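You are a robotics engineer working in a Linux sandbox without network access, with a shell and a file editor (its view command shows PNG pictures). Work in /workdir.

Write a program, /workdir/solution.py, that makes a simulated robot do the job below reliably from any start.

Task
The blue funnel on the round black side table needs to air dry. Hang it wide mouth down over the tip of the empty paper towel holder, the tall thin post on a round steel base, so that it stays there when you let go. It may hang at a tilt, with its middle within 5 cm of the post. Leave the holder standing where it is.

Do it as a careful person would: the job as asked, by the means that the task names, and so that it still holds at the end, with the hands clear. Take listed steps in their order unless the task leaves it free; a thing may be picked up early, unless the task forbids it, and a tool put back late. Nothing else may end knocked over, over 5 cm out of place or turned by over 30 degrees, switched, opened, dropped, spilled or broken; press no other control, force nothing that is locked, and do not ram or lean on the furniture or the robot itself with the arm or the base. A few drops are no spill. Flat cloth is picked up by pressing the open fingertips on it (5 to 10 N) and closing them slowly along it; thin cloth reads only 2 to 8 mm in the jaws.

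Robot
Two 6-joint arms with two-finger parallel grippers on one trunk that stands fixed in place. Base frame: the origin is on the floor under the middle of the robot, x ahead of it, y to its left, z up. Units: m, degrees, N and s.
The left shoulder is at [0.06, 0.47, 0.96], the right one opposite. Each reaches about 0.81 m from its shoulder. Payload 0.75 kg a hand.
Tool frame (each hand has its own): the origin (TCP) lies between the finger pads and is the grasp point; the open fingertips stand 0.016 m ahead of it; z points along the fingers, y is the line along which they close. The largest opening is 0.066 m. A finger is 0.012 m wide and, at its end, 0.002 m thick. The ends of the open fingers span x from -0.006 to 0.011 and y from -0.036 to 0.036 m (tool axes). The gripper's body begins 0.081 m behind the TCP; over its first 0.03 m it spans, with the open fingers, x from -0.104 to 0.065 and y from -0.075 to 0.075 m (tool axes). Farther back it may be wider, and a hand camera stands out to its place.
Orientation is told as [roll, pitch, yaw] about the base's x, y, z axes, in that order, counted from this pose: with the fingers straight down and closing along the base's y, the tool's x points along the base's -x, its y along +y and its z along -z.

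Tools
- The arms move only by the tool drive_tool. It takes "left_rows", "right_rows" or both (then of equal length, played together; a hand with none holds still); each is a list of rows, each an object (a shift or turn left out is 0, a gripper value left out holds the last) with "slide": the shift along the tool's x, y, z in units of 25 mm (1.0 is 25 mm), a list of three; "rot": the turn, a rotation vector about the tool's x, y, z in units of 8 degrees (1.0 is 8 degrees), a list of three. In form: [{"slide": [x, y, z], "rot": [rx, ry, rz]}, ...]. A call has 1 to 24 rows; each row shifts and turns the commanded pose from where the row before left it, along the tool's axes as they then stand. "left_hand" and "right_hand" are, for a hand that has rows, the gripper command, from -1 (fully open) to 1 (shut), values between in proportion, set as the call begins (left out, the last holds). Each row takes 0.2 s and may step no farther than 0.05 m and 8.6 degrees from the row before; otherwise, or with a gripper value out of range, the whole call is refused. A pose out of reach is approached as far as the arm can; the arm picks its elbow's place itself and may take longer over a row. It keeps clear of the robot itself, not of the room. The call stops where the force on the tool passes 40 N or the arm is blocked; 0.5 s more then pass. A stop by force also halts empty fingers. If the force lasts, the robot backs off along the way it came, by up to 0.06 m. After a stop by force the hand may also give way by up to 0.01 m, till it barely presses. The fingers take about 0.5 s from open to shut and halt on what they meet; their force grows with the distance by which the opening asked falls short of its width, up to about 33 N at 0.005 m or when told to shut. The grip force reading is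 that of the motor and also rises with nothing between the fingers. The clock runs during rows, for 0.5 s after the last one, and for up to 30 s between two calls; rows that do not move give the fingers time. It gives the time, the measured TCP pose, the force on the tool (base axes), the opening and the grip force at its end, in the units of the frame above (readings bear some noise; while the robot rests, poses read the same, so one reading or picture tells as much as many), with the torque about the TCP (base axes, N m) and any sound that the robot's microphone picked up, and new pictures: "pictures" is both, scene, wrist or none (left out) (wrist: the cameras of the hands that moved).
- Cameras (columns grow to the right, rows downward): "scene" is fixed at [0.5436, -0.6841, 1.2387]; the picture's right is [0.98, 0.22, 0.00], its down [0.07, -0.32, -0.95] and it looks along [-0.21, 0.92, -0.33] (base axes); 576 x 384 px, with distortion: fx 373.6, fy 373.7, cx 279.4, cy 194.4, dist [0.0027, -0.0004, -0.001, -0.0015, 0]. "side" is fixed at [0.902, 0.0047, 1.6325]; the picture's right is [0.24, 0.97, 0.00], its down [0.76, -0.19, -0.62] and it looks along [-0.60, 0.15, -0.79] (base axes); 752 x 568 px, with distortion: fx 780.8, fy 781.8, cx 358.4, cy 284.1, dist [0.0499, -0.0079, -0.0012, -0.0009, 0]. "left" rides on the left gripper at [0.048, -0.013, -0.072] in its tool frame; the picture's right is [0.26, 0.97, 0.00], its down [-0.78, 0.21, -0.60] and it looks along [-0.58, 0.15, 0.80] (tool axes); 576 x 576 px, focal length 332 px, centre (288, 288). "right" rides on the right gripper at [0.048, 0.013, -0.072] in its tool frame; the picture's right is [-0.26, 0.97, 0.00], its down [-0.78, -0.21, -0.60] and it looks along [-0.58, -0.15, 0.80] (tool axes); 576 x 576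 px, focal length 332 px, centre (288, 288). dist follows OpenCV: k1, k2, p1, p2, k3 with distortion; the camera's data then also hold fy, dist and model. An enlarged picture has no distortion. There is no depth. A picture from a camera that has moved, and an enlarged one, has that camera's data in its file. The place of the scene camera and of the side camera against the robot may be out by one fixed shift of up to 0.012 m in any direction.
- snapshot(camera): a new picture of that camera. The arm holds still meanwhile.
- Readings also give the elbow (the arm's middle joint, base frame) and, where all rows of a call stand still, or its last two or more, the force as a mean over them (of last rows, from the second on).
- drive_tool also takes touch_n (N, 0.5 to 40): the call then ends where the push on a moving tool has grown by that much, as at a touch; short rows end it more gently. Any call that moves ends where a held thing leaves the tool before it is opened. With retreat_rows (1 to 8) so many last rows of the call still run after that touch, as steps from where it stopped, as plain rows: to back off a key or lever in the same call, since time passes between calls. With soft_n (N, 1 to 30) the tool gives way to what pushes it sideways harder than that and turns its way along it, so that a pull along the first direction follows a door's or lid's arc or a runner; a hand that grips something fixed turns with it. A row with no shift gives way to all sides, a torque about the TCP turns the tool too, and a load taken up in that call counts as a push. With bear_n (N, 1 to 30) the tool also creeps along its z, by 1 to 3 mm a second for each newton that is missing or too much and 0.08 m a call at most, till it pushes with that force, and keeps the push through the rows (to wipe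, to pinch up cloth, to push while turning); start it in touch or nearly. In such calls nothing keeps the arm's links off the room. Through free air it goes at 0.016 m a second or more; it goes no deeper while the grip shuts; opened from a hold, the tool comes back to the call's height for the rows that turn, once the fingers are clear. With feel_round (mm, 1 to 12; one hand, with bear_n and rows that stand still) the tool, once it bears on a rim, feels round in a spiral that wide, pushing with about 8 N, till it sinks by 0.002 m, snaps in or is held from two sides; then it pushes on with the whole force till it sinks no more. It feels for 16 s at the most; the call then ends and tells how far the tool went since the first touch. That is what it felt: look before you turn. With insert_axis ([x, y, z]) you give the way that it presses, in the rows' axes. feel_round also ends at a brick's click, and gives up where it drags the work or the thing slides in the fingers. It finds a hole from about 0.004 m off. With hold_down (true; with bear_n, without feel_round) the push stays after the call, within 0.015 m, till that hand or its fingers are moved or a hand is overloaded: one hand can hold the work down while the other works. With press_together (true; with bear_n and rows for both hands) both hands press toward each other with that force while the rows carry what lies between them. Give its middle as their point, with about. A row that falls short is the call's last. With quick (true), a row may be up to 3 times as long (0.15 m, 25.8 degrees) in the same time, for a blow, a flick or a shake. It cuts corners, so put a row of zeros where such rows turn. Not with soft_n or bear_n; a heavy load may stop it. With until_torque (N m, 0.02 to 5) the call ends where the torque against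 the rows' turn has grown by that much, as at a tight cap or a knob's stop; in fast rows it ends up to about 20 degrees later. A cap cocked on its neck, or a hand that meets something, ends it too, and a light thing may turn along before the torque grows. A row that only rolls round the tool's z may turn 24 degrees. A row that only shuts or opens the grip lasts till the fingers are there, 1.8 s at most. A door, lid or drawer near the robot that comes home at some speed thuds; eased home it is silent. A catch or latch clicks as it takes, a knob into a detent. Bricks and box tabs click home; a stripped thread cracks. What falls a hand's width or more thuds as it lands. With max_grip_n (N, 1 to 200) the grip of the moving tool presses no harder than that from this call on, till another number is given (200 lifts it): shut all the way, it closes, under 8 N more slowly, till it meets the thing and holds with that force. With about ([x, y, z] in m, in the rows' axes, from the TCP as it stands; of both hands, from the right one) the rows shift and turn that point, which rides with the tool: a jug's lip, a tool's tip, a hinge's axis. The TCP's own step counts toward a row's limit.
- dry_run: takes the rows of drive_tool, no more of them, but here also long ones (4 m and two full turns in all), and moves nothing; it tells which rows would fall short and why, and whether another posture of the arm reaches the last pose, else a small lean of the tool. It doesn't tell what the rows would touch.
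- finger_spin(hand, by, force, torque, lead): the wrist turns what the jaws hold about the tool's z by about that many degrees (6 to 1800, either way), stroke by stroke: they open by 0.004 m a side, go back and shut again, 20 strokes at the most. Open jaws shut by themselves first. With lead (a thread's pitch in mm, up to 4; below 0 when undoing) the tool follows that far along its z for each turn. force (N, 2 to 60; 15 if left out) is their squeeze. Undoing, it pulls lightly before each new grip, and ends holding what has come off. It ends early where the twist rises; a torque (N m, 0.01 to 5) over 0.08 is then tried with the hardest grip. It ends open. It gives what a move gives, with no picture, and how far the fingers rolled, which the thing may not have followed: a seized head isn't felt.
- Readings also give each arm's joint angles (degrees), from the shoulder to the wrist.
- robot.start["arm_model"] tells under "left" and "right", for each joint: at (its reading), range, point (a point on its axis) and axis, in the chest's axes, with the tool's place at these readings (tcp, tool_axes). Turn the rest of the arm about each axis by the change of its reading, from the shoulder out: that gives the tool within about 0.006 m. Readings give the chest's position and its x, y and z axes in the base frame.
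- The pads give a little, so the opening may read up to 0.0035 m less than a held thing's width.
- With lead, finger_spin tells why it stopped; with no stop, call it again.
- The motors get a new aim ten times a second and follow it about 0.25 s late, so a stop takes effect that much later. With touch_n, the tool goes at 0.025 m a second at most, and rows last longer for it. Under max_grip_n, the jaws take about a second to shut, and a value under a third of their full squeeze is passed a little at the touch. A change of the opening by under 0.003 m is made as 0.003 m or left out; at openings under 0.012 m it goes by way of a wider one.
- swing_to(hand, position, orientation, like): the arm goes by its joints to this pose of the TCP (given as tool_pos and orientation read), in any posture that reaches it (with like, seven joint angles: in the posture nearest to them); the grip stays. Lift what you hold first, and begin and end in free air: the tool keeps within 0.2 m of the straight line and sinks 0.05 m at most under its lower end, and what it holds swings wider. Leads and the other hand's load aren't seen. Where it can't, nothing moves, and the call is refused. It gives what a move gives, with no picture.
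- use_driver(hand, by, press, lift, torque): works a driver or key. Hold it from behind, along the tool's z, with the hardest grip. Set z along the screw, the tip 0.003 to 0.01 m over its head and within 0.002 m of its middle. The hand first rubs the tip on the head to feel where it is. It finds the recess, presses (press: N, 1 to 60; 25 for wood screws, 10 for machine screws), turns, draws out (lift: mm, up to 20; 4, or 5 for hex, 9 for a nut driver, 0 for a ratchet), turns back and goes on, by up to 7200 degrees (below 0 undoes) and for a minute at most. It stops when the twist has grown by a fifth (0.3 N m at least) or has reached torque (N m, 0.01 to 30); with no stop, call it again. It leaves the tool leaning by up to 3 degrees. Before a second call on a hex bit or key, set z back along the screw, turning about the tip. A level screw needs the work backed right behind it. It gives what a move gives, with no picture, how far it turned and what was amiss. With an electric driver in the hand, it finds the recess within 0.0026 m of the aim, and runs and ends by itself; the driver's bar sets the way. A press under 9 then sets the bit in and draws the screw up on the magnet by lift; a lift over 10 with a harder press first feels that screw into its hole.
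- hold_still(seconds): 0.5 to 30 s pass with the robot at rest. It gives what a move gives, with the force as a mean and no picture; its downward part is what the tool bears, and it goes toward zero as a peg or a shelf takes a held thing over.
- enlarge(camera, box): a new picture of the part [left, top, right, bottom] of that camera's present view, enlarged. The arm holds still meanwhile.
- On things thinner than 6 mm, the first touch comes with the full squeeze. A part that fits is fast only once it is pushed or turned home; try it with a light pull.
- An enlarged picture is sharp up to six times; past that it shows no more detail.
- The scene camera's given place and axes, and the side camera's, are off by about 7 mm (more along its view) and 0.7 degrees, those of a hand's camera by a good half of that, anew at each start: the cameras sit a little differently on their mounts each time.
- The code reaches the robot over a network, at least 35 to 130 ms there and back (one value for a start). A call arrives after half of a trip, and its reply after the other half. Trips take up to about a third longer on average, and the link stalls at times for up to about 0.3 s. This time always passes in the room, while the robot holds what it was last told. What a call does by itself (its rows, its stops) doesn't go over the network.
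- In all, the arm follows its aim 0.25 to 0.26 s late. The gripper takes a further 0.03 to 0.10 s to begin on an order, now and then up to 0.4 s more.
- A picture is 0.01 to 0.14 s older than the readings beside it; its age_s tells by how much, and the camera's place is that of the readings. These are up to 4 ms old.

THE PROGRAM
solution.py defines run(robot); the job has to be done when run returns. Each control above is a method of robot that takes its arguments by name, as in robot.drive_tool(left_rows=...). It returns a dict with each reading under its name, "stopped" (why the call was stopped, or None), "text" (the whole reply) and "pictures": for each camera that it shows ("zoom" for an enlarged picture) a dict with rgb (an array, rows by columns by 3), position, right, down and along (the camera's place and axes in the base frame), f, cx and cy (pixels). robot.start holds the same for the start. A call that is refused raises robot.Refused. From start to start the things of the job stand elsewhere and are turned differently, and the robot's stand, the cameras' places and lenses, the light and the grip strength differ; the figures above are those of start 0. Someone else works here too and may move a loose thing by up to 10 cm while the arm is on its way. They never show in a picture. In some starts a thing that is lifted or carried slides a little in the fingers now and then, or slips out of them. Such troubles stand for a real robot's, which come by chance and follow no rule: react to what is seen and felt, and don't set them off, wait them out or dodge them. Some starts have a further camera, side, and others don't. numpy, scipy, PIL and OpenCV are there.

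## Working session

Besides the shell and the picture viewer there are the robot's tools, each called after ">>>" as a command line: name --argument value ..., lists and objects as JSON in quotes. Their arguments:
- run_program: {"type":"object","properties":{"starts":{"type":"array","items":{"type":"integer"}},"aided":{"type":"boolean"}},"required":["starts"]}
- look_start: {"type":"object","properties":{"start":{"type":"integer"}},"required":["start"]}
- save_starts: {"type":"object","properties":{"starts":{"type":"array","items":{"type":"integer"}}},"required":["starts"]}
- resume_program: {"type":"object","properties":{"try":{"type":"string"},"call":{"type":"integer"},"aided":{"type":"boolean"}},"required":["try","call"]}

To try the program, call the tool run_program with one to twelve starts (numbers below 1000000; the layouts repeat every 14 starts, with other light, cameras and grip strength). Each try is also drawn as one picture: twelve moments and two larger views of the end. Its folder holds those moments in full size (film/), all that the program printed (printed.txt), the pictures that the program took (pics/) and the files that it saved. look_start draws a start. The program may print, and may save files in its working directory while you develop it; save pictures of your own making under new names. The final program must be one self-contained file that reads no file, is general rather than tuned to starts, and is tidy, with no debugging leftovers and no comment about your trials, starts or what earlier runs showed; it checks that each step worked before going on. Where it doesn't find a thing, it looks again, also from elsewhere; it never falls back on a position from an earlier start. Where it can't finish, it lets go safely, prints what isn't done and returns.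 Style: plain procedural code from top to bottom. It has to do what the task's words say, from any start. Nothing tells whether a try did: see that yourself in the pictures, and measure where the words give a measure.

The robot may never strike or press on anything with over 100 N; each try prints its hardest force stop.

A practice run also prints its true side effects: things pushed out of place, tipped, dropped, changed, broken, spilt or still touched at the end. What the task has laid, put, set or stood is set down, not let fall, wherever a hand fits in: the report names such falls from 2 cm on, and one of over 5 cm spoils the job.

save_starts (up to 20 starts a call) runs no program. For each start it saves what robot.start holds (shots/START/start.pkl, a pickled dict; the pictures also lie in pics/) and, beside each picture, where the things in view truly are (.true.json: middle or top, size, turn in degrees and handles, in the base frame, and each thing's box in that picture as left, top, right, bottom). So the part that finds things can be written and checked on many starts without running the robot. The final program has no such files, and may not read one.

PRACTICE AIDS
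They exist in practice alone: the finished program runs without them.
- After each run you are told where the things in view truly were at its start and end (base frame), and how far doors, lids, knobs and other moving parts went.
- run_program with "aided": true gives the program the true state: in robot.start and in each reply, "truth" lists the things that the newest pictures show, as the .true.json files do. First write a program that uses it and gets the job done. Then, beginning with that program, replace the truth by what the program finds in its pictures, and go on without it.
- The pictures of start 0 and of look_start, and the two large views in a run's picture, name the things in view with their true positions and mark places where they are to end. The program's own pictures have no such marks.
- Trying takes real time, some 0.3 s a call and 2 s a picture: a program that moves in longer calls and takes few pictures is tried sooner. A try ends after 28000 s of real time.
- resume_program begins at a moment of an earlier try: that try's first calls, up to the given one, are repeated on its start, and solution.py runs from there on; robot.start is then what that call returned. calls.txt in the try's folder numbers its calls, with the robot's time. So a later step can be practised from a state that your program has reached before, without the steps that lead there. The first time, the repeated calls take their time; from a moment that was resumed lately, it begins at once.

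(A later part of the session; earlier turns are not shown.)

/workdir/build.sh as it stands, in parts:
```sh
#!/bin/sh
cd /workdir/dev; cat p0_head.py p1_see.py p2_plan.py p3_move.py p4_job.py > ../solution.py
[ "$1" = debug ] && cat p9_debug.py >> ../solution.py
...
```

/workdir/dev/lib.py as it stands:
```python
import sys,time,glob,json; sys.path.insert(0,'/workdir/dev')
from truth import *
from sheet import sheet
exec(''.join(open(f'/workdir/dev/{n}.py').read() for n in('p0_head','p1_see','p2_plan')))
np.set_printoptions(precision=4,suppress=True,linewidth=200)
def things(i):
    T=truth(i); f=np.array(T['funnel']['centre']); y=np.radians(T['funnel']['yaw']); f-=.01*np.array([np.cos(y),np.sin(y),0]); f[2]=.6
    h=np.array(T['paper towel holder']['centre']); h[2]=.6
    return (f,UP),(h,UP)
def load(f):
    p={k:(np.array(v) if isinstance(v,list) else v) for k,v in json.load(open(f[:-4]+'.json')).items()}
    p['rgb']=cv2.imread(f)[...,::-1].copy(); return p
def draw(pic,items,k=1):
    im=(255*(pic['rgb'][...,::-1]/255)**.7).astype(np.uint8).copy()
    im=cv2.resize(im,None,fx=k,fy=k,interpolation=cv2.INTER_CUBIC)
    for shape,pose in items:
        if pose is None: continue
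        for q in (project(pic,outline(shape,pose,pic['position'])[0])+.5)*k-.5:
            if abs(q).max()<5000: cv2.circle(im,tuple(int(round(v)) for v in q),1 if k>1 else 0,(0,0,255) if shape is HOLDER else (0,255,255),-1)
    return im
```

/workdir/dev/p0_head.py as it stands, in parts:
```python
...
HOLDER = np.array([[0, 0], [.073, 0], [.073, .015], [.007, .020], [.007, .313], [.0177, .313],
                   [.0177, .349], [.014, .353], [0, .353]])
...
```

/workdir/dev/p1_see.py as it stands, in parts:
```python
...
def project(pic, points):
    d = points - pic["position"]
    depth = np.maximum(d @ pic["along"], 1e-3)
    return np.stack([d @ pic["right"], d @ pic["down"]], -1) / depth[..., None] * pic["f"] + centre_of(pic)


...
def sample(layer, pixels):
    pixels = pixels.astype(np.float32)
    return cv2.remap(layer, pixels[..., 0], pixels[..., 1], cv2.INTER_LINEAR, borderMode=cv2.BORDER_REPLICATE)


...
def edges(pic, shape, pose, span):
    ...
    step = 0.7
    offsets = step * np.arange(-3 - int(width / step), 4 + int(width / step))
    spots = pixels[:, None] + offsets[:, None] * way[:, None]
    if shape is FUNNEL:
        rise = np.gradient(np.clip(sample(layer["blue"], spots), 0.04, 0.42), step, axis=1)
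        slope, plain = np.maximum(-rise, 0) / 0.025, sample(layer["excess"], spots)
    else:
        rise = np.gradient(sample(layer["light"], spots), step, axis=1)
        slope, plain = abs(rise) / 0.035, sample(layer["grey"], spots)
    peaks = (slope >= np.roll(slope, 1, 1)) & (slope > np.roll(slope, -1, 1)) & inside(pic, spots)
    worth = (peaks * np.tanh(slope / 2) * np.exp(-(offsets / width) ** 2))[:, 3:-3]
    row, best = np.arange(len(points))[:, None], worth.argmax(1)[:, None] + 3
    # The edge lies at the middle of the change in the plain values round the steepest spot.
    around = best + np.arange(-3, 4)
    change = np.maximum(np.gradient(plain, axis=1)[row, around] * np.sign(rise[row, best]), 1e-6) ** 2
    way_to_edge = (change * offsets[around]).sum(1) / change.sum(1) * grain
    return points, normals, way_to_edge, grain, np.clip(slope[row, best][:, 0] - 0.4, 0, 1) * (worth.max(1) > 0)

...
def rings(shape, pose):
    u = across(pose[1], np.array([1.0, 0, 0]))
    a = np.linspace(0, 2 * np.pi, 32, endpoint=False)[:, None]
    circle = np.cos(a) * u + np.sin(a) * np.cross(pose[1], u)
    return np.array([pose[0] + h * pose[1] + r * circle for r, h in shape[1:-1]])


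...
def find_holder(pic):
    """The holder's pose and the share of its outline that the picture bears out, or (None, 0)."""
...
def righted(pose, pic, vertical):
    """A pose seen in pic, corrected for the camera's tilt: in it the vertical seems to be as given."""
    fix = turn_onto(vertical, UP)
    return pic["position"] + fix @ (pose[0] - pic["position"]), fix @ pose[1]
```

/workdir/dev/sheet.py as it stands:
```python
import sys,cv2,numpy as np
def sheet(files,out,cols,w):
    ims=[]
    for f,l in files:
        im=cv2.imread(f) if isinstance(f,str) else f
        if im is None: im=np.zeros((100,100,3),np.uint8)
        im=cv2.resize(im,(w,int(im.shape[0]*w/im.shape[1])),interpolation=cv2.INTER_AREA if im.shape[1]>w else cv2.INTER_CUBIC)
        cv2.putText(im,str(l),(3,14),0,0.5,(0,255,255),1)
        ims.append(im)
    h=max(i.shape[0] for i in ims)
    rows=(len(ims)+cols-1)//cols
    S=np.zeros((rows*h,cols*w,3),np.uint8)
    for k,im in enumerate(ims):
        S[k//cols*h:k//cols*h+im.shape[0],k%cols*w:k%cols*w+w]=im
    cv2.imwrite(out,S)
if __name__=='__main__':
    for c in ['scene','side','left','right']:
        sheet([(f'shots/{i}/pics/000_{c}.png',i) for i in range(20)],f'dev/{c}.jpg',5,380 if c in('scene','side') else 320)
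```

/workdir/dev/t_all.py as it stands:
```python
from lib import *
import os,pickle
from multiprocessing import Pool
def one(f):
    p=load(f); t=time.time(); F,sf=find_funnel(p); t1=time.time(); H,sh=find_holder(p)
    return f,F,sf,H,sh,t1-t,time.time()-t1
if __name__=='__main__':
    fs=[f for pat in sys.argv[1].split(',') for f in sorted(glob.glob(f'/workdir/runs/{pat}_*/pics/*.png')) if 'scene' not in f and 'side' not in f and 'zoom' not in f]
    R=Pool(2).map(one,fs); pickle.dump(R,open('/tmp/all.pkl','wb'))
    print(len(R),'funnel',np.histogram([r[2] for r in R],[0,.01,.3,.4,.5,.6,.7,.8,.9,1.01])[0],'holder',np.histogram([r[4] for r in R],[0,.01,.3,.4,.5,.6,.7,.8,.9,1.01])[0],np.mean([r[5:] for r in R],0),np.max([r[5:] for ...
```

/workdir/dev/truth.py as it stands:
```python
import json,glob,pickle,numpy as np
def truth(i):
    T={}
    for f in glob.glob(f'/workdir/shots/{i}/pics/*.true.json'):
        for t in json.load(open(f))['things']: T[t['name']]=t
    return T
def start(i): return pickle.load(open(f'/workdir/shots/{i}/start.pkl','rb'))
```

```bash
cd /workdir && sed -n "1,/_hand': 1}/p" runs/009_start14/log.txt | cut -c1-170; head -30 runs/009_start11/log.txt | cut -c1-170; grep -h LOAD runs/009_*/log.txt | tr '\n' ' '
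```

```text
  funnel 0.93 [ 0.3925 -0.0071  0.6017] tilt 2.6
  holder 0.89 [0.6233 0.1732 0.5997] tilt 2.7
  funnel 0.96 [0.3594 0.0032 0.6107] tilt 3.9
  holder none
   t2.3 l 6 rows  at [0.3178, 0.2637, 1.1564] q [40, -10, 0, 83, -1, 97, 10] F 18 w 0.0659 
  funnel 0.95 [ 0.3944 -0.0002  0.5978] tilt 3.0
  holder 0.92 [0.6315 0.1758 0.5994] tilt 2.5
   t5.6 r 11 rows  at [0.266, -0.248, 1.1741] q [42, -23, 0, 94, 7, 85, -14] F 12 w 0.0659 
  funnel 0.96 [0.3569 0.0127 0.6213] tilt 3.8
  holder 0.83 [0.6266 0.1599 0.5948] tilt 3.9
PLAN left 50 0 (array([ 0.3691, -0.0236,  0.5971]), array([0., 0., 1.])) [0.629  0.1678 0.5971]
  holder 0.86 [0.6269 0.158  0.5945] tilt 4.0
   t10.3 l 16 rows  at [0.3393, 0.033, 0.7922] q [58, 36, 0, 92, -1, 35, 1] F 7 w 0.0659 
  funnel 0.97 [ 0.3645 -0.0184  0.6029] tilt 2.3 grip in tool [-25.1 -10.9 106.6] axis [-0.27 -0.02 -0.96]
  holder 0.86 [0.6646 0.199  0.6063] tilt 3.3
PLAN left 55 0 (array([ 0.3545, -0.0188,  0.5971]), array([0., 0., 1.])) [0.6646 0.199  0.6063]
  holder 0.78 [0.6222 0.1529 0.5752] tilt 4.8
PLAN left 50 0 (array([ 0.3545, -0.0188,  0.5971]), array([0., 0., 1.])) [0.6222 0.1529 0.5752]
  holder 0.87 [0.6274 0.1574 0.5944] tilt 4.1
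   t12.7 l 1 rows  at [0.3197, 0.041, 0.7746] q [59, 36, 0, 96, 1, 33, -1] F 9 w 0.0659 
  funnel 0.95 [ 0.3572 -0.0294  0.6029] tilt 2.1 grip in tool [-54.4  -6.1  95.4] axis [-0.25 -0.04 -0.97]
  holder 0.86 [0.6262 0.1569 0.5932] tilt 4.1
   t15.4 l 8 rows  at [0.3342, 0.0012, 0.7347] q [60, 45, 0, 108, 3, -23, -4] F 8 w 0.0659 
   t16.2 l 1 rows  at [0.3322, 0.0016, 0.7298] q [60, 46, 0, 108, 2, -24, -3] F 7 w 0.0659 
  funnel 0.97 [ 0.3283 -0.0721  0.6002] tilt 1.1 grip in tool [-14.7 -41.1  70.6] axis [-0.78  0.02 -0.63]
Trouble: the funnel isn't where it was.
   t17.5 l 3 rows {'left_hand': -1} at [0.332, 0.002, 0.7289] q [60, 46, 0, 108, 2, -24, -3] F 6 w 0.0659 
   t20.2 l 11 rows  at [0.2914, 0.0703, 0.8207] q [60, 22, 0, 130, 2, -21, -3] F 15 w 0.0659 
   t24.0 l 16 rows  at [0.3085, 0.2653, 1.1563] q [40, -12, 0, 85, 0, 96, 7] F 10 w 0.0659 
  funnel 0.96 [ 0.3722 -0.0449  0.5958] tilt 2.8
  holder 0.93 [0.6313 0.1773 0.6009] tilt 2.4
   t25.4 r 1 rows  at [0.2633, -0.2522, 1.1763] q [42, -23, 0, 94, 7, 86, -14] F 13 w 0.0659 
  funnel 0.96 [ 0.3361 -0.0336  0.6176] tilt 3.6
  holder 0.85 [0.6247 0.1568 0.5936] tilt 4.0
PLAN left 50 0 (array([ 0.3486, -0.071 ,  0.5973]), array([0., 0., 1.])) [0.628  0.167  0.5973]
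  holder 0.86 [0.6255 0.1581 0.5949] tilt 3.9
   t30.6 l 17 rows  at [0.3233, -0.0101, 0.7926] q [61, 40, 0, 83, -1, 40, 1] F 13 w 0.0659 
  funnel 0.98 [ 0.3447 -0.0646  0.6026] tilt 2.4 grip in tool [-26.  -12.2 107.7] axis [-0.27 -0.03 -0.96]
  holder 0.75 [0.7241 0.2676 0.6991] tilt 10.0
Trouble: neither hand can take the funnel and reach the post with it.
   t34.9 l 17 rows  at [0.3531, 0.2721, 1.1622] q [39, -10, 0, 84, -8, 89, 24] F 16 w 0.0659 
  funnel none
  holder 0.93 [0.6296 0.1727 0.5992] tilt 2.2
   t36.6 r 2 rows  at [0.2738, -0.2377, 1.1852] q [42, -26, 0, 98, 8, 75, -13] F 13 w 0.0659 
  funnel none
  holder 0.85 [0.6267 0.159  0.5953] tilt 4.2
   t40.1 l 12 rows  at [0.2442, 0.2817, 1.1703] q [34, -23, 0, 94, 16, 97, -44] F 13 w 0.0659 
  funnel 0.98 [ 0.3749 -0.0398  0.5903] tilt 2.3
  holder 0.46 [0.5113 0.1923 0.4921] tilt 12.8
   t42.4 r 6 rows  at [0.2472, -0.2891, 1.1596] q [37, -20, 0, 92, 9, 102, -38] F 13 w 0.0659 
  funnel 0.93 [ 0.3384 -0.0355  0.6187] tilt 3.6
  holder 0.89 [0.628  0.1557 0.5933] tilt 3.8
PLAN left 50 0 (array([ 0.3439, -0.076 ,  0.596 ]), array([0., 0., 1.])) [0.6281 0.1625 0.596 ]
   t44.7 r 5 rows  at [0.2705, -0.2465, 1.1705] q [42, -21, 0, 93, 7, 86, -14] F 12 w 0.0659 
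  holder 0.81 [0.6705 0.1994 0.5953] tilt 3.5
PLAN left 50 0 (array([ 0.3439, -0.076 ,  0.596 ]), array([0., 0., 1.])) [0.6705 0.1994 0.5953]
  holder 0.78 [0.6646 0.1982 0.5941] tilt 3.3
   t49.8 l 18 rows  at [0.3151, -0.0101, 0.7813] q [62, 42, 0, 83, 0, 40, 0] F 17 w 0.0659 
  funnel 0.98 [ 0.3453 -0.0649  0.6032] tilt 2.5 grip in tool [-36.4  -3.2  96.4] axis [-0.24 -0.03 -0.97]
  holder 0.79 [0.6217 0.1522 0.5739] tilt 4.9
PLAN left 50 15 (array([ 0.3349, -0.065 ,  0.5953]), array([0., 0., 1.])) [0.6217 0.1522 0.5739]
  holder 0.81 [0.6678 0.199  0.5913] tilt 3.5
PLAN left 50 15 (array([ 0.3349, -0.065 ,  0.5953]), array([0., 0., 1.])) [0.6678 0.199  0.5913]
  holder 0.86 [0.6265 0.158  0.5947] tilt 3.9
Trouble: the things keep moving.
   t55.4 l 17 rows  at [0.3135, 0.2607, 1.1509] q [40, -12, 0, 86, -1, 94, 8] F 14 w 0.0659 
  funnel 0.96 [ 0.3708 -0.0466  0.5957] tilt 2.6
  holder 0.95 [0.6302 0.1764 0.6   ] tilt 2.4
   t56.8 r 1 rows  at [0.2685, -0.2475, 1.1742] q [42, -23, 0, 94, 7, 85, -13] F 14 w 0.0659 
  funnel 1.00 [ 0.3357 -0.0334  0.6182] tilt 3.7
  holder 0.84 [0.6262 0.1581 0.595 ] tilt 4.0
PLAN left 50 0 (array([ 0.3483, -0.0706,  0.5975]), array([0., 0., 1.])) [0.6282 0.1672 0.5975]
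  holder 0.86 [0.6264 0.1584 0.5951] tilt 3.9
   t61.7 l 16 rows  at [0.3179, -0.0052, 0.7903] q [62, 40, 0, 84, -1, 40, 1] F 15 w 0.0659 
  funnel 0.92 [ 0.3446 -0.0646  0.603 ] tilt 2.4 grip in tool [-35.   -9.7 106.6] axis [-0.26 -0.03 -0.97]
  holder 0.84 [0.6247 0.1577 0.5941] tilt 4.0
   t64.3 l 8 rows  at [0.3266, -0.0356, 0.7316] q [62, 48, 0, 101, 0, -19, -3] F 7 w 0.0659 
   t65.1 l 1 rows  at [0.3227, -0.0292, 0.7265] q [62, 48, 0, 102, 1, -20, -3] F 7 w 0.0659 
  funnel 0.98 [ 0.3298 -0.0712  0.5996] tilt 0.6 grip in tool [ -2.3 -14.2  52.5] axis [-0.77  0.03 -0.64]
   t66.4 l 3 rows  at [0.3194, -0.0552, 0.7063] q [64, 54, 0, 95, 5, -18, -4] F 16 w 0.0659 
   t67.1 l 1 rows  at [0.322, -0.0593, 0.7068] q [64, 54, 0, 94, 7, -18, -5] F 16 w 0.0659 
  funnel 0.96 [ 0.3309 -0.0699  0.5997] tilt 1.2 grip in tool [-1.1  3.2 19.5] axis [-0.78  0.   -0.63]
   t68.2 l 2 rows  at [0.3294, -0.0727, 0.6944] q [64, 58, 0, 89, 5, -17, -3] F 17 w 0.0659 
  funnel 0.99 [ 0.3298 -0.0682  0.6003] tilt 2.1 grip in tool [ 0.9  2.1 -1. ] axis [-0.79 -0.   -0.61]
   t69.7 l 3 rows {'left_hand': 0.3} at [0.3296, -0.073, 0.6939] q [64, 58, 0, 88, 4, -16, -3] F 12 w 0.0234 
   t71.0 l 3 rows {'left_hand': 1} at [0.3306, -0.0727, 0.6941] q [64, 58, 0, 88, 5, -16, -3] F 12 w 0.0173 
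  funnel 0.61 [ 1.0605 -0.0373  1.0219] tilt 110.6
  holder 0.85 [0.5405 0.0938 0.5933] tilt 1.4
  funnel 0.97 [ 0.5992 -0.1207  0.5963] tilt 2.2
  holder 0.30 [0.4466 0.0687 0.3488] tilt 11.7
   t3.4 l 9 rows  at [0.2902, 0.2643, 1.1558] q [40, -13, 0, 86, 2, 98, -5] F 15 w 0.066 
  funnel 0.98 [ 0.6194 -0.1603  0.6007] tilt 2.1
  holder 0.87 [0.5469 0.0878 0.5935] tilt 1.6
   t6.8 r 11 rows  at [0.2651, -0.2587, 1.1657] q [40, -21, 0, 92, 8, 91, -18] F 16 w 0.066 
  funnel 0.97 [ 0.6041 -0.117   0.6125] tilt 2.6
  holder 0.85 [0.5187 0.0978 0.6   ] tilt 2.3
PLAN right 65 0 (array([ 0.6162, -0.1451,  0.5968]), array([0., 0., 1.])) [0.5328 0.0928 0.5968]
  holder 0.85 [0.544  0.09   0.5937] tilt 1.5
   t12.4 r 18 rows  at [0.5368, -0.1863, 0.7753] q [31, 40, 0, 91, 1, 22, -1] F 15 w 0.066 
  funnel 0.86 [ 0.6478 -0.1775  0.6066] tilt 2.0 grip in tool [-52.3 -50.9 109.6] axis [-0.42 -0.   -0.91]
PLAN right 65 0 (array([ 0.643 , -0.1831,  0.5968]), array([0., 0., 1.])) [0.5328 0.0928 0.5968]
  holder 0.84 [0.5429 0.0912 0.5944] tilt 1.6
   t13.9 r 2 rows  at [0.5576, -0.2233, 0.7645] q [26, 42, 0, 91, 0, 21, 0] F 14 w 0.066 
  funnel 0.85 [ 0.6914 -0.2108  0.6074] tilt 1.8 grip in tool [-81.8 -49.3 110.7] axis [-0.42 -0.01 -0.91]
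Trouble: neither hand can take the funnel and reach the post with it.
   t15.2 r 3 rows {'right_hand': -1} at [0.5581, -0.2238, 0.7648] q [26, 42, 0, 91, 0, 21, 0] F 13 w 0.066 
   t18.1 r 12 rows  at [0.52, -0.2439, 0.8767] q [26, 23, 0, 99, 0, 33, 0] F 18 w 0.066 
   t18.8 l 1 rows  at [0.2889, 0.2663, 1.1562] q [40, -14, 0, 87, 2, 98, -6] F 9 w 0.066 
  funnel 0.98 [ 0.7024 -0.2145  0.5985] tilt 3.5
  holder 0.87 [0.5438 0.0905 0.5944] tilt 1.6
   t22.7 r 14 rows  at [0.257, -0.2588, 1.1685] q [42, -22, 0, 93, 6, 91, -16] F 8 w 0.066 
  funnel 0.98 [ 0.6809 -0.1681  0.6111] tilt 2.6
  holder 0.80 [0.5171 0.0988 0.6004] tilt 2.2
Trouble: neither hand can take the funnel and reach the post with it.
   t23.9 l 1 rows  at [0.288, 0.2678, 1.1571] q [40, -14, 0, 87, 2, 98, -6] F 8 w 0.066 
  funnel 0.97 [ 0.7008 -0.2132  0.598 ] tilt 2.6
  LOAD h 93.9 [-0.9  -0.01 -0.43]   LOAD h 93.1 [-0.91 -0.01 -0.42]   LOAD h 92.2 [-0.8  0.  -0.6]   LOAD h 125.0 [-0.74  0.02 -0.67]   LOAD h 92.6 [-0.79 -0.   -0.62]   LOAD h 92.5 [-0.78 -0.   -0.62]   LOAD h 92.9 [-0.81  0.01 -0.58]   LOAD h 93.4 [-0.82  0.01 -0.58]   LOAD h 92.4 [-0.78  0.   -0.63]   LOAD h 92.6 [-0.77  0.   -0.64]   LOAD h 93.7 [-0.91 -0.   -0.42]   LOAD h 93.0 [-0.78  0.   -0.62]   LOAD h 92.7 [-0.77 -0.   -0.63]   LOAD h 94.2 [-0.89 -0.01 -0.45]   LOAD h 93.4 [-0.89 -0.01 -0.46]   LOAD h 94.0 [-0.87 -0.01 -0.5 ]   LOAD h 93.6 [-0.88  0.01 -0.48]   LOAD h 92.8 [-0.78  0.01 -0.63]   LOAD h 93.6 [-0.78  0.   -0.63]   LOAD h 93.7 [-0.78  0.   -0.62]   LOAD h 93.5 [-0.79  0.01 -0.62]   LOAD h 91.9 [-0.89  0.   -0.46]   LOAD h 91.9 [-0.89  0.   -0.45]   LOAD h 92.0 [-0.89  0.   -0.45] 
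```

```bash
cd /workdir && grep -l "LOAD h 125" runs/009_*/log.txt; sed -n "/_hand': 1}/,\$p" runs/009_start14/log.txt | cut -c1-170 | head -24; cd dev; export OMP_NUM_THREADS=1 OPENBLAS_NUM_THREADS=1; cat > t6.py <<'E'
from lib import *
import os
ims=[]
for f in sorted(glob.glob('/workdir/runs/009_start14/pics/*right.png')):
    p=load(f); H,s=find_holder(p)
    if H is None: continue
    r=righted(H,p,H[1])[0]; print(os.path.basename(f),round(s,2),H[0],r)
    if np.linalg.norm(r-[.626,.158,.594])>.015 and len(ims)<6 and r[0]>.5 and p['position'][2]>1.15:
        px=project(p,rings(HOLDER,H).reshape(-1,3)); lo=np.maximum(px.min(0)-20,0).astype(int)*4; w=int(np.ptp(px,axis=0).max()+40)*4
        ims.append((cv2.resize(draw(p,[(HOLDER,H)],4)[lo[1]:lo[1]+w,lo[0]:lo[0]+w],(600,600)),os.path.basename(f)+f' {s:.2f}'))
sheet(ims,'a.jpg',3,600)
E
python3 t6.py
```

```text
runs/009_start13/log.txt
   t71.0 l 3 rows {'left_hand': 1} at [0.3306, -0.0727, 0.6941] q [64, 58, 0, 88, 5, -16, -3] F 12 w 0.0173 
   t72.6 l 5 rows  at [0.3295, -0.0697, 0.7302] q [64, 51, 0, 91, 7, -12, -5] F 19 w 0.0173 
  funnel 0.96 [ 0.3256 -0.0649  0.6373] tilt 3.0 grip in tool [ 0.  -0.3 -2.2] axis [-0.79 -0.   -0.62]
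  LOAD h 92.6 [-0.79 -0.   -0.62]
   t80.9 l 35 rows  at [0.6257, 0.1738, 1.1152] q [27, 25, 0, 59, 2, 44, -2] F 24 w 0.0173 
  funnel 0.99 [0.6241 0.1714 1.0221] tilt 1.5 grip in tool [ 0.4 -0.8 -2.9] axis [-0.78 -0.   -0.62]
  LOAD h 92.5 [-0.78 -0.   -0.62]
   t84.0 r 12 rows  at [0.4339, -0.0038, 1.0165] q [52, 30, 0, 60, -2, 61, 4] F 20 w 0.0659 
  holder 0.90 [0.628  0.1591 0.6003] tilt 4.0
  measured (array([0.6206, 0.1887, 0.6119]), array([ 0.0179, -0.0647,  0.9977]))
  funnel 0.80 [0.641  0.1686 1.0346] tilt 1.5 grip in tool [-285.9  -39.    27.6] axis [-0.46  0.01 -0.89]
  funnel 0.81 [0.6386 0.1666 1.0343] tilt 0.7 grip in tool [-284.3  -38.8   27. ] axis [-0.47  0.01 -0.88]
WATCH depth,beside [-70.1  12.5] tilt 3.9 rel [  8.6   9.2 132.6] true [  7.2   8.9 133.5] tilt 4 ERR [ 1.4  0.3 -0.9]
   t86.6 l 5 rows  at [0.621, 0.165, 1.088] q [29, 26, 0, 61, -2, 43, 2] F 9 w 0.0173 
   t87.4 l 1 rows  at [0.6189, 0.1632, 1.0808] q [29, 26, 0, 62, -2, 42, 2] F 9 w 0.0173 
  funnel 0.76 [0.6281 0.1652 0.9979] tilt 3.9 grip in tool [-253.7  -38.2   56.2] axis [-0.46 -0.06 -0.89]
  funnel 0.77 [0.6268 0.1644 0.9968] tilt 3.8 grip in tool [-252.4  -37.9   56.7] axis [-0.46 -0.06 -0.89]
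WATCH depth,beside [-32.7   1. ] tilt 0.2 rel [-0.4  0.9 95.2] true [-1.  -0.  95.5] tilt 0 ERR [ 0.5  0.9 -0.3]
   t89.6 l 6 rows  at [0.6189, 0.1626, 1.0366] q [29, 27, 0, 70, -3, 34, 2] F 9 w 0.0169 
  funnel 0.77 [0.628  0.1682 0.9498] tilt 3.8 grip in tool [-230.5  -36.4   99.6] axis [-0.45 -0.05 -0.89]
  funnel 0.78 [0.6268 0.1674 0.9498] tilt 3.5 grip in tool [-230.3  -36.6   99.4] axis [-0.46 -0.05 -0.89]
WATCH depth,beside [14.4  0.7] tilt 0.3 rel [-0.1  0.9 48.1] true [-0.3  0.4 48.5] tilt 0 ERR [ 0.2  0.5 -0.4]
   t91.1 l 3 rows  at [0.6195, 0.1627, 1.0153] q [29, 27, 0, 73, -3, 30, 2] F 8 w 0.0169 
   t91.9 l 1 rows  at [0.6196, 0.1623, 1.0128] q [29, 28, 0, 73, -3, 30, 2] F 5 w 0.0169 
005_right.png 0.83 [0.6202 0.2013 0.6234] [0.6266 0.1599 0.5948]
006_right.png 0.86 [0.6206 0.1999 0.6234] [0.6269 0.158  0.5945]
009_right.png 0.86 [0.6374 0.2208 0.6053] [0.6646 0.199  0.6063]
010_right.png 0.78 [0.6248 0.2053 0.6176] [0.6222 0.1529 0.5752]
012_right.png 0.87 [0.6204 0.2    0.6236] [0.6274 0.1574 0.5944]
015_right.png 0.86 [0.6203 0.2003 0.6237] [0.6262 0.1569 0.5932]
026_right.png 0.85 [0.6197 0.1993 0.6239] [0.6247 0.1568 0.5936]
027_right.png 0.86 [0.6199 0.1999 0.6243] [0.6255 0.1581 0.5949]
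031_right.png 0.75 [0.6333 0.221  0.5827] [0.7241 0.2676 0.6991]
036_right.png 0.85 [0.6208 0.203  0.6259] [0.6267 0.159  0.5953]
041_right.png 0.89 [0.6225 0.1963 0.6242] [0.628  0.1557 0.5933]
043_right.png 0.81 [0.6435 0.2265 0.5988] [0.6705 0.1994 0.5953]
044_right.png 0.78 [0.6408 0.2253 0.5999] [0.6646 0.1982 0.5941]
048_right.png 0.79 [0.6251 0.2053 0.6169] [0.6217 0.1522 0.5739]
049_right.png 0.81 [0.6427 0.2274 0.5972] [0.6678 0.199  0.5913]
050_right.png 0.86 [0.6205 0.1994 0.6234] [0.6265 0.158  0.5947]
055_right.png 0.84 [0.6199 0.1997 0.6236] [0.6262 0.1581 0.595 ]
056_right.png 0.86 [0.6197 0.1999 0.6234] [0.6264 0.1584 0.5951]
060_right.png 0.84 [0.6199 0.1995 0.6239] [0.6247 0.1577 0.5941]
081_right.png 0.9 [0.6212 0.1895 0.6118] [0.628  0.1591 0.6003]
084_right.png 0.9 [0.6201 0.1885 0.6112] [0.6284 0.1587 0.601 ]
086_right.png 0.9 [0.6202 0.1889 0.6111] [0.6286 0.159  0.601 ]
089_right.png 0.9 [0.6202 0.1889 0.6108] [0.6284 0.1589 0.6005]
091_right.png 0.92 [0.6202 0.1888 0.6109] [0.6278 0.1584 0.6001]
094_right.png 0.92 [0.6203 0.1891 0.6101] [0.629  0.16   0.6005]
096_right.png 0.93 [0.6205 0.1892 0.61  ] [0.6292 0.1601 0.6005]
099_right.png 0.95 [0.6195 0.1883 0.6116] [0.6315 0.1621 0.6052]
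101_right.png 0.94 [0.6195 0.1883 0.6116] [0.6316 0.1623 0.6054]
103_right.png 0.94 [0.6198 0.1884 0.6114] [0.6303 0.161  0.6036]
105_right.png 0.94 [0.6197 0.1883 0.6117] [0.6306 0.1615 0.6044]
112_right.png 0.94 [0.6198 0.1885 0.6113] [0.6304 0.1615 0.6038]
114_right.png 0.93 [0.6196 0.1884 0.6115] [0.6308 0.1617 0.6045]
```

View /workdir/dev/a.jpg

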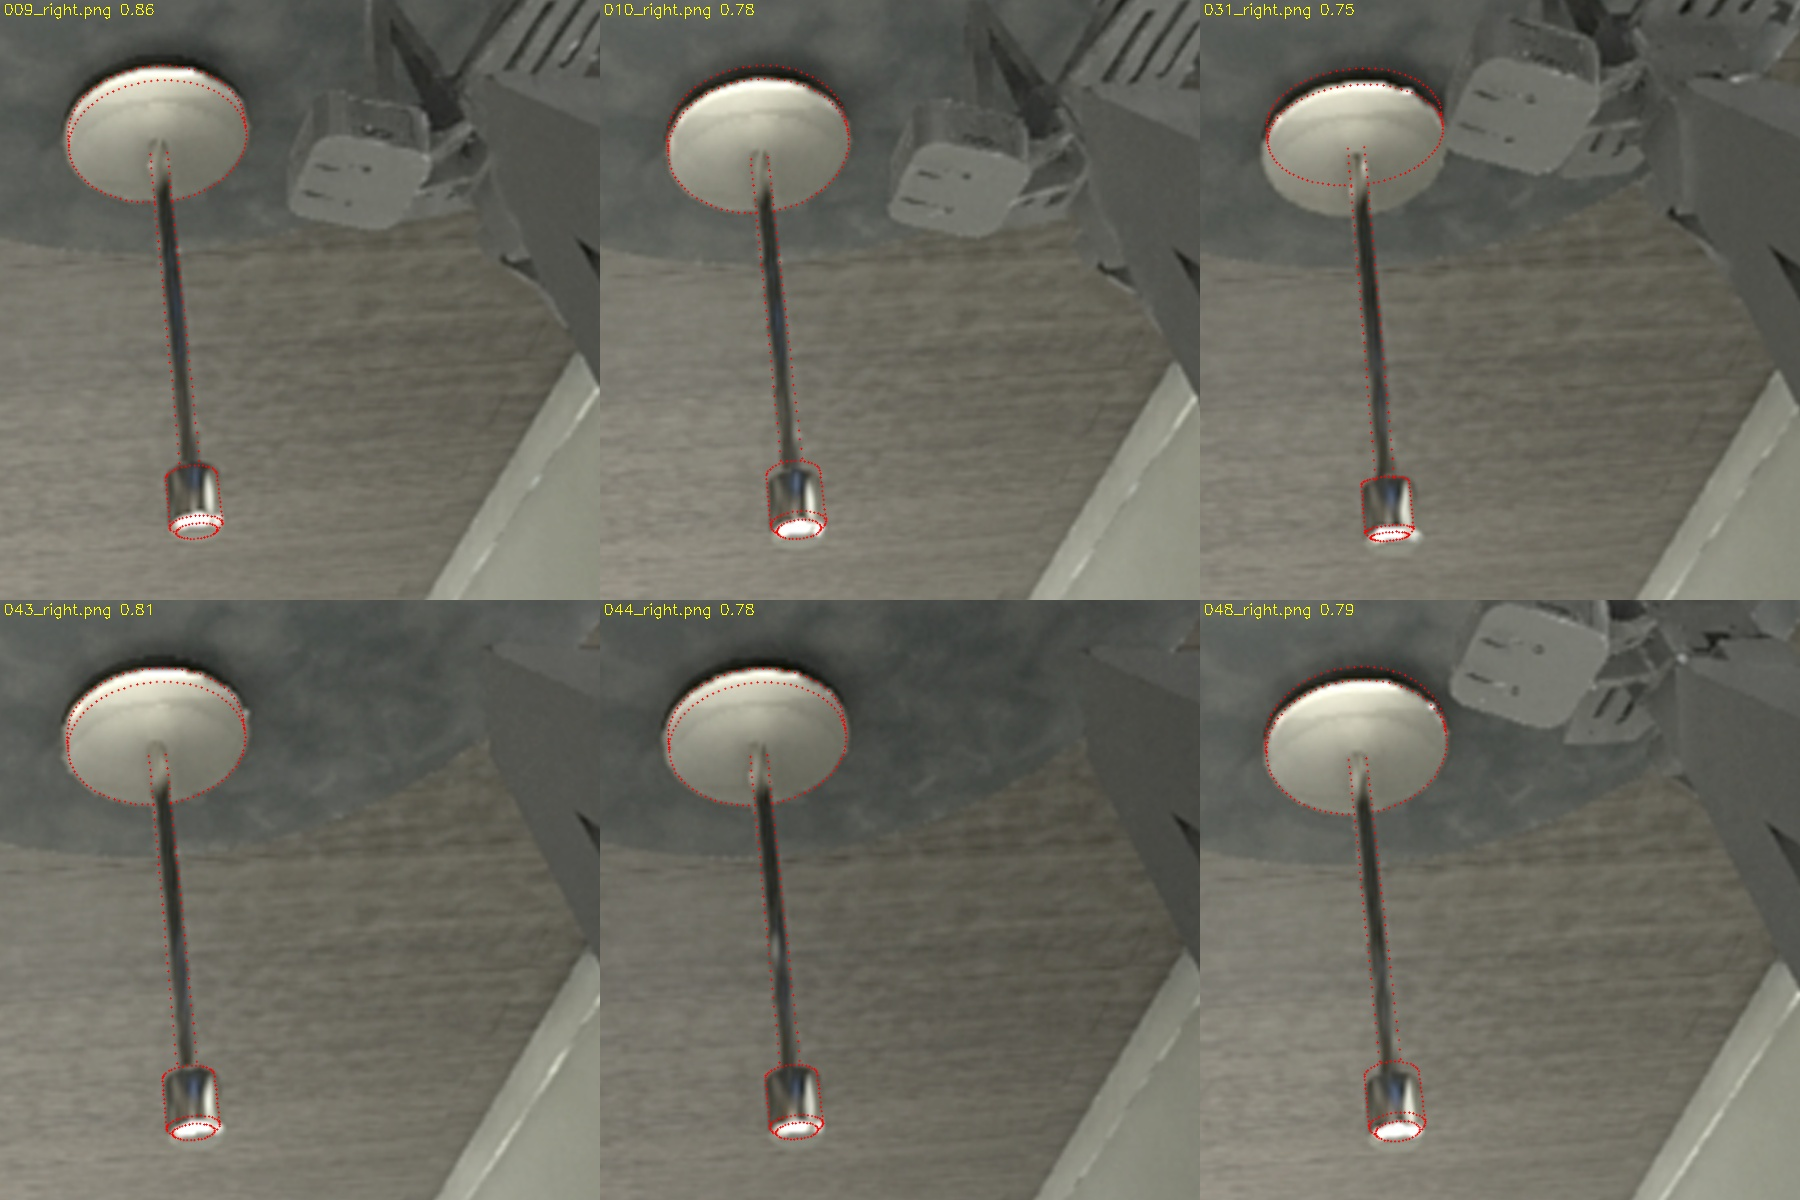

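```bash
cd /workdir/dev; export OMP_NUM_THREADS=1 OPENBLAS_NUM_THREADS=1; cat > t_cons.py <<'E'
from lib import *
import pickle,os,collections
R=pickle.load(open('/tmp/all.pkl','rb')); G=collections.defaultdict(list)
for f,F,sf,H,sh,*_ in R:
    if sh<.7: continue
    p={k:(np.array(v) if isinstance(v,list) else v) for k,v in json.load(open(f[:-4]+'.json')).items()}
    if p['position'][2]<1.15 or '000_' in f: continue
    i=int(f.split('/')[3].split('start')[1]); e=righted(H,p,H[1])[0]-things(i%14)[1][0]
    G[f.split('/')[3],f[-6:]].append((e,sh,f))
E=np.array([g[0] for v in G.values() for g in v]); print(len(E),'rms',E.std(0),'max',abs(E).max(0))
for k,v in G.items():
    m=np.median([g[0] for g in v],0)
    for e,s,f in v:
        if np.linalg.norm(e-m)>.015 or np.linalg.norm(e)>.035: print(k[0],os.path.basename(f),round(s,2),e,m)
E
python3 t_all.py 008,009; python3 t_cons.py
python3 - <<'E'
s=open('p1_see.py').read()
s=s.replace('''        slope, plain = abs(rise) / 0.035, sample(layer["grey"], spots)
''','''        # The top of the base mirrors the ceiling and is bright; its side mirrors the table and is dark.
        height = ((points - pose[0]) @ pose[1])[:, None]
        sense = np.select([height < 0.001, abs(height - HOLDER[2, 1]) < 0.001], [1, -1], np.sign(rise))
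        slope, plain = np.maximum(sense * rise, 0) / 0.035, sample(layer["grey"], spots)
''')
open('p1_see.py','w').write(s)
E
python3 t_all.py 008,009; python3 t_cons.py
```

```text
627 funnel [ 22   0   2   8  17  23 148  98 309] holder [163   4  12   9  13  21  36 186 183] [0.1047 0.2207] [1.1194 0.7283]
151 rms [0.0183 0.0154 0.0096] max [0.0991 0.1006 0.0991]
008_start2 005_right.png 0.79 [-0.0379  0.0168  0.0051] [-0.0352  0.0161  0.0054]
008_start2 007_right.png 0.83 [-0.0348  0.0164  0.0056] [-0.0352  0.0161  0.0054]
008_start2 011_right.png 0.86 [-0.0356  0.0159  0.0053] [-0.0352  0.0161  0.0054]
008_start2 014_right.png 0.85 [-0.0348  0.015   0.0054] [-0.0352  0.0161  0.0054]
009_start14 009_right.png 0.86 [0.0396 0.032  0.0063] [ 0.0016 -0.0089 -0.0055]
009_start14 010_right.png 0.78 [-0.0028 -0.0141 -0.0248] [ 0.0016 -0.0089 -0.0055]
009_start14 031_right.png 0.75 [0.0991 0.1006 0.0991] [ 0.0016 -0.0089 -0.0055]
009_start14 043_right.png 0.81 [ 0.0455  0.0324 -0.0047] [ 0.0016 -0.0089 -0.0055]
009_start14 044_right.png 0.78 [ 0.0396  0.0312 -0.0059] [ 0.0016 -0.0089 -0.0055]
009_start14 048_right.png 0.79 [-0.0033 -0.0148 -0.0261] [ 0.0016 -0.0089 -0.0055]
009_start14 049_right.png 0.81 [ 0.0428  0.032  -0.0087] [ 0.0016 -0.0089 -0.0055]
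009_start16 005_right.png 0.77 [-0.0272  0.0333  0.0004] [-0.0282  0.0222 -0.0035]
009_start16 007_right.png 0.93 [-0.0287  0.0209 -0.0038] [-0.0282  0.0222 -0.0035]
009_start16 011_right.png 0.93 [-0.0278  0.0224 -0.0034] [-0.0282  0.0222 -0.0035]
009_start16 014_right.png 0.93 [-0.0288  0.0221 -0.0035] [-0.0282  0.0222 -0.0035]
009_start2 005_right.png 0.79 [-0.0383  0.018   0.0054] [-0.0353  0.017   0.0053]
009_start2 007_right.png 0.85 [-0.0343  0.0172  0.0053] [-0.0353  0.017   0.0053]
009_start2 011_right.png 0.86 [-0.0335  0.017   0.0059] [-0.0353  0.017   0.0053]
009_start2 014_right.png 0.85 [-0.0353  0.016   0.0052] [-0.0353  0.017   0.0053]
009_start2 018_right.png 0.84 [-0.0353  0.0149  0.0047] [-0.0353  0.017   0.0053]
627 funnel [ 22   0   2   8  17  23 148  98 309] holder [166   6  14   7  13  15  36 198 172] [0.1181 0.2543] [1.2803 0.9162]
149 rms [0.015  0.0123 0.0052] max [0.0382 0.0239 0.026 ]
008_start2 005_right.png 0.77 [-0.0382  0.0167  0.0052] [-0.0354  0.0157  0.0054]
008_start2 007_right.png 0.83 [-0.035   0.0159  0.0056] [-0.0354  0.0157  0.0054]
008_start2 011_right.png 0.85 [-0.0358  0.0155  0.0053] [-0.0354  0.0157  0.0054]
008_start2 014_right.png 0.83 [-0.0349  0.0149  0.0056] [-0.0354  0.0157  0.0054]
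009_start14 043_right.png 0.76 [-0.0017 -0.0144 -0.024 ] [ 0.001  -0.0097 -0.0057]
009_start14 044_right.png 0.77 [-0.0018 -0.0132 -0.0228] [ 0.001  -0.0097 -0.0057]
009_start14 048_right.png 0.77 [-0.0038 -0.0151 -0.026 ] [ 0.001  -0.0097 -0.0057]
009_start14 049_right.png 0.77 [-0.0033 -0.0146 -0.0255] [ 0.001  -0.0097 -0.0057]
009_start16 005_right.png 0.75 [-0.0327  0.0239 -0.0043] [-0.0288  0.0219 -0.0037]
009_start16 007_right.png 0.91 [-0.0288  0.0203 -0.0039] [-0.0288  0.0219 -0.0037]
009_start16 011_right.png 0.92 [-0.028   0.022  -0.0036] [-0.0288  0.0219 -0.0037]
009_start16 014_right.png 0.93 [-0.0289  0.0218 -0.0035] [-0.0288  0.0219 -0.0037]
009_start2 005_right.png 0.78 [-0.0382  0.0179  0.0055] [-0.0355  0.0166  0.0053]
009_start2 007_right.png 0.84 [-0.0345  0.0169  0.0053] [-0.0355  0.0166  0.0053]
009_start2 011_right.png 0.85 [-0.0339  0.0166  0.0059] [-0.0355  0.0166  0.0053]
009_start2 014_right.png 0.84 [-0.0355  0.0156  0.0052] [-0.0355  0.0166  0.0053]
009_start2 018_right.png 0.83 [-0.0355  0.0145  0.0047] [-0.0355  0.0166  0.0053]
```

```bash
cd /workdir && sed -n "/_hand': 1}/,\$p" runs/009_start13/log.txt | cut -c1-170 | head -12; sed -n 18,32p runs/009_start9/calls.txt | cut -c1-250; ls runs/009_start9/film; sed -n 22,34p runs/009_start17/calls.txt | cut -c1-250
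```

```text
   t24.0 r 3 rows {'right_hand': 1} at [0.5975, -0.2226, 0.6867] q [25, 57, 0, 92, 4, -19, -6] F 8 w 0.0136 
   t25.6 r 5 rows  at [0.5922, -0.2251, 0.7193] q [25, 51, 0, 95, 5, -15, -6] F 19 w 0.014 
  funnel 0.94 [ 0.5861 -0.2329  0.6271] tilt 5.2 grip in tool [-0.4 -0.8 -2.5] axis [-0.8  0.  -0.6]
  LOAD h 92.2 [-0.8  0.  -0.6]
   t33.7 r 33 rows  at [0.4152, 0.0032, 1.0974] q [54, 15, 0, 78, -3, 35, 2] F 24 w 0.01 
  funnel 0.99 [0.4223 0.0016 0.9719] tilt 5.0 grip in tool [27.4 -1.1 15.9] axis [-0.74  0.02 -0.67]
  LOAD h 125.0 [-0.74  0.02 -0.67]
   t35.9 l 7 rows  at [0.238, 0.1821, 1.0157] q [61, -21, 0, 125, -6, 46, 10] F 7 w 0.066 
  holder 0.84 [ 0.4136 -0.0045  0.5957] tilt 3.0
  measured (array([0.4366, 0.0003, 0.6082]), array([-0.0586, -0.0035,  0.9983]))
  funnel 0.79 [ 0.4005 -0.0295  0.986 ] tilt 7.8 grip in tool [-263.7  -10.6   78.9] axis [-0.51 -0.13 -0.85]
  funnel 0.81 [ 0.3991 -0.0278  0.9865] tilt 7.7 grip in tool [-262.3  -10.5   77.5] axis [-0.51 -0.13 -0.85]
18 21.1 s drive_tool
19 22.7 s drive_tool
20 22.7 s snapshot
21 24.9 s drive_tool
22 26.4 s drive_tool
23 29.2 s drive_tool
24 29.9 s drive_tool
25 30.0 s snapshot
26 34.0 s drive_tool
27 34.1 s snapshot
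28 34.6 s snapshot
29 38.6 s drive_tool
30 38.7 s snapshot
31 38.8 s snapshot
32 41.9 s drive_tool
00_0s.png
01_6s.png
02_11s.png
03_23s.png
04_29s.png
05_35s.png
06_42s.png
07_47s.png
08_56s.png
09_68s.png
10_75s.png
11_78s.png
22 31.6 s snapshot
23 33.0 s drive_tool
24 34.5 s drive_tool
25 36.1 s drive_tool
26 36.1 s snapshot
27 39.2 s drive_tool
28 40.8 s drive_tool
29 43.6 s drive_tool
30 49.0 s drive_tool
31 50.8 s drive_tool
32 50.9 s snapshot
33 52.1 s drive_tool
34 52.2 s snapshot
```

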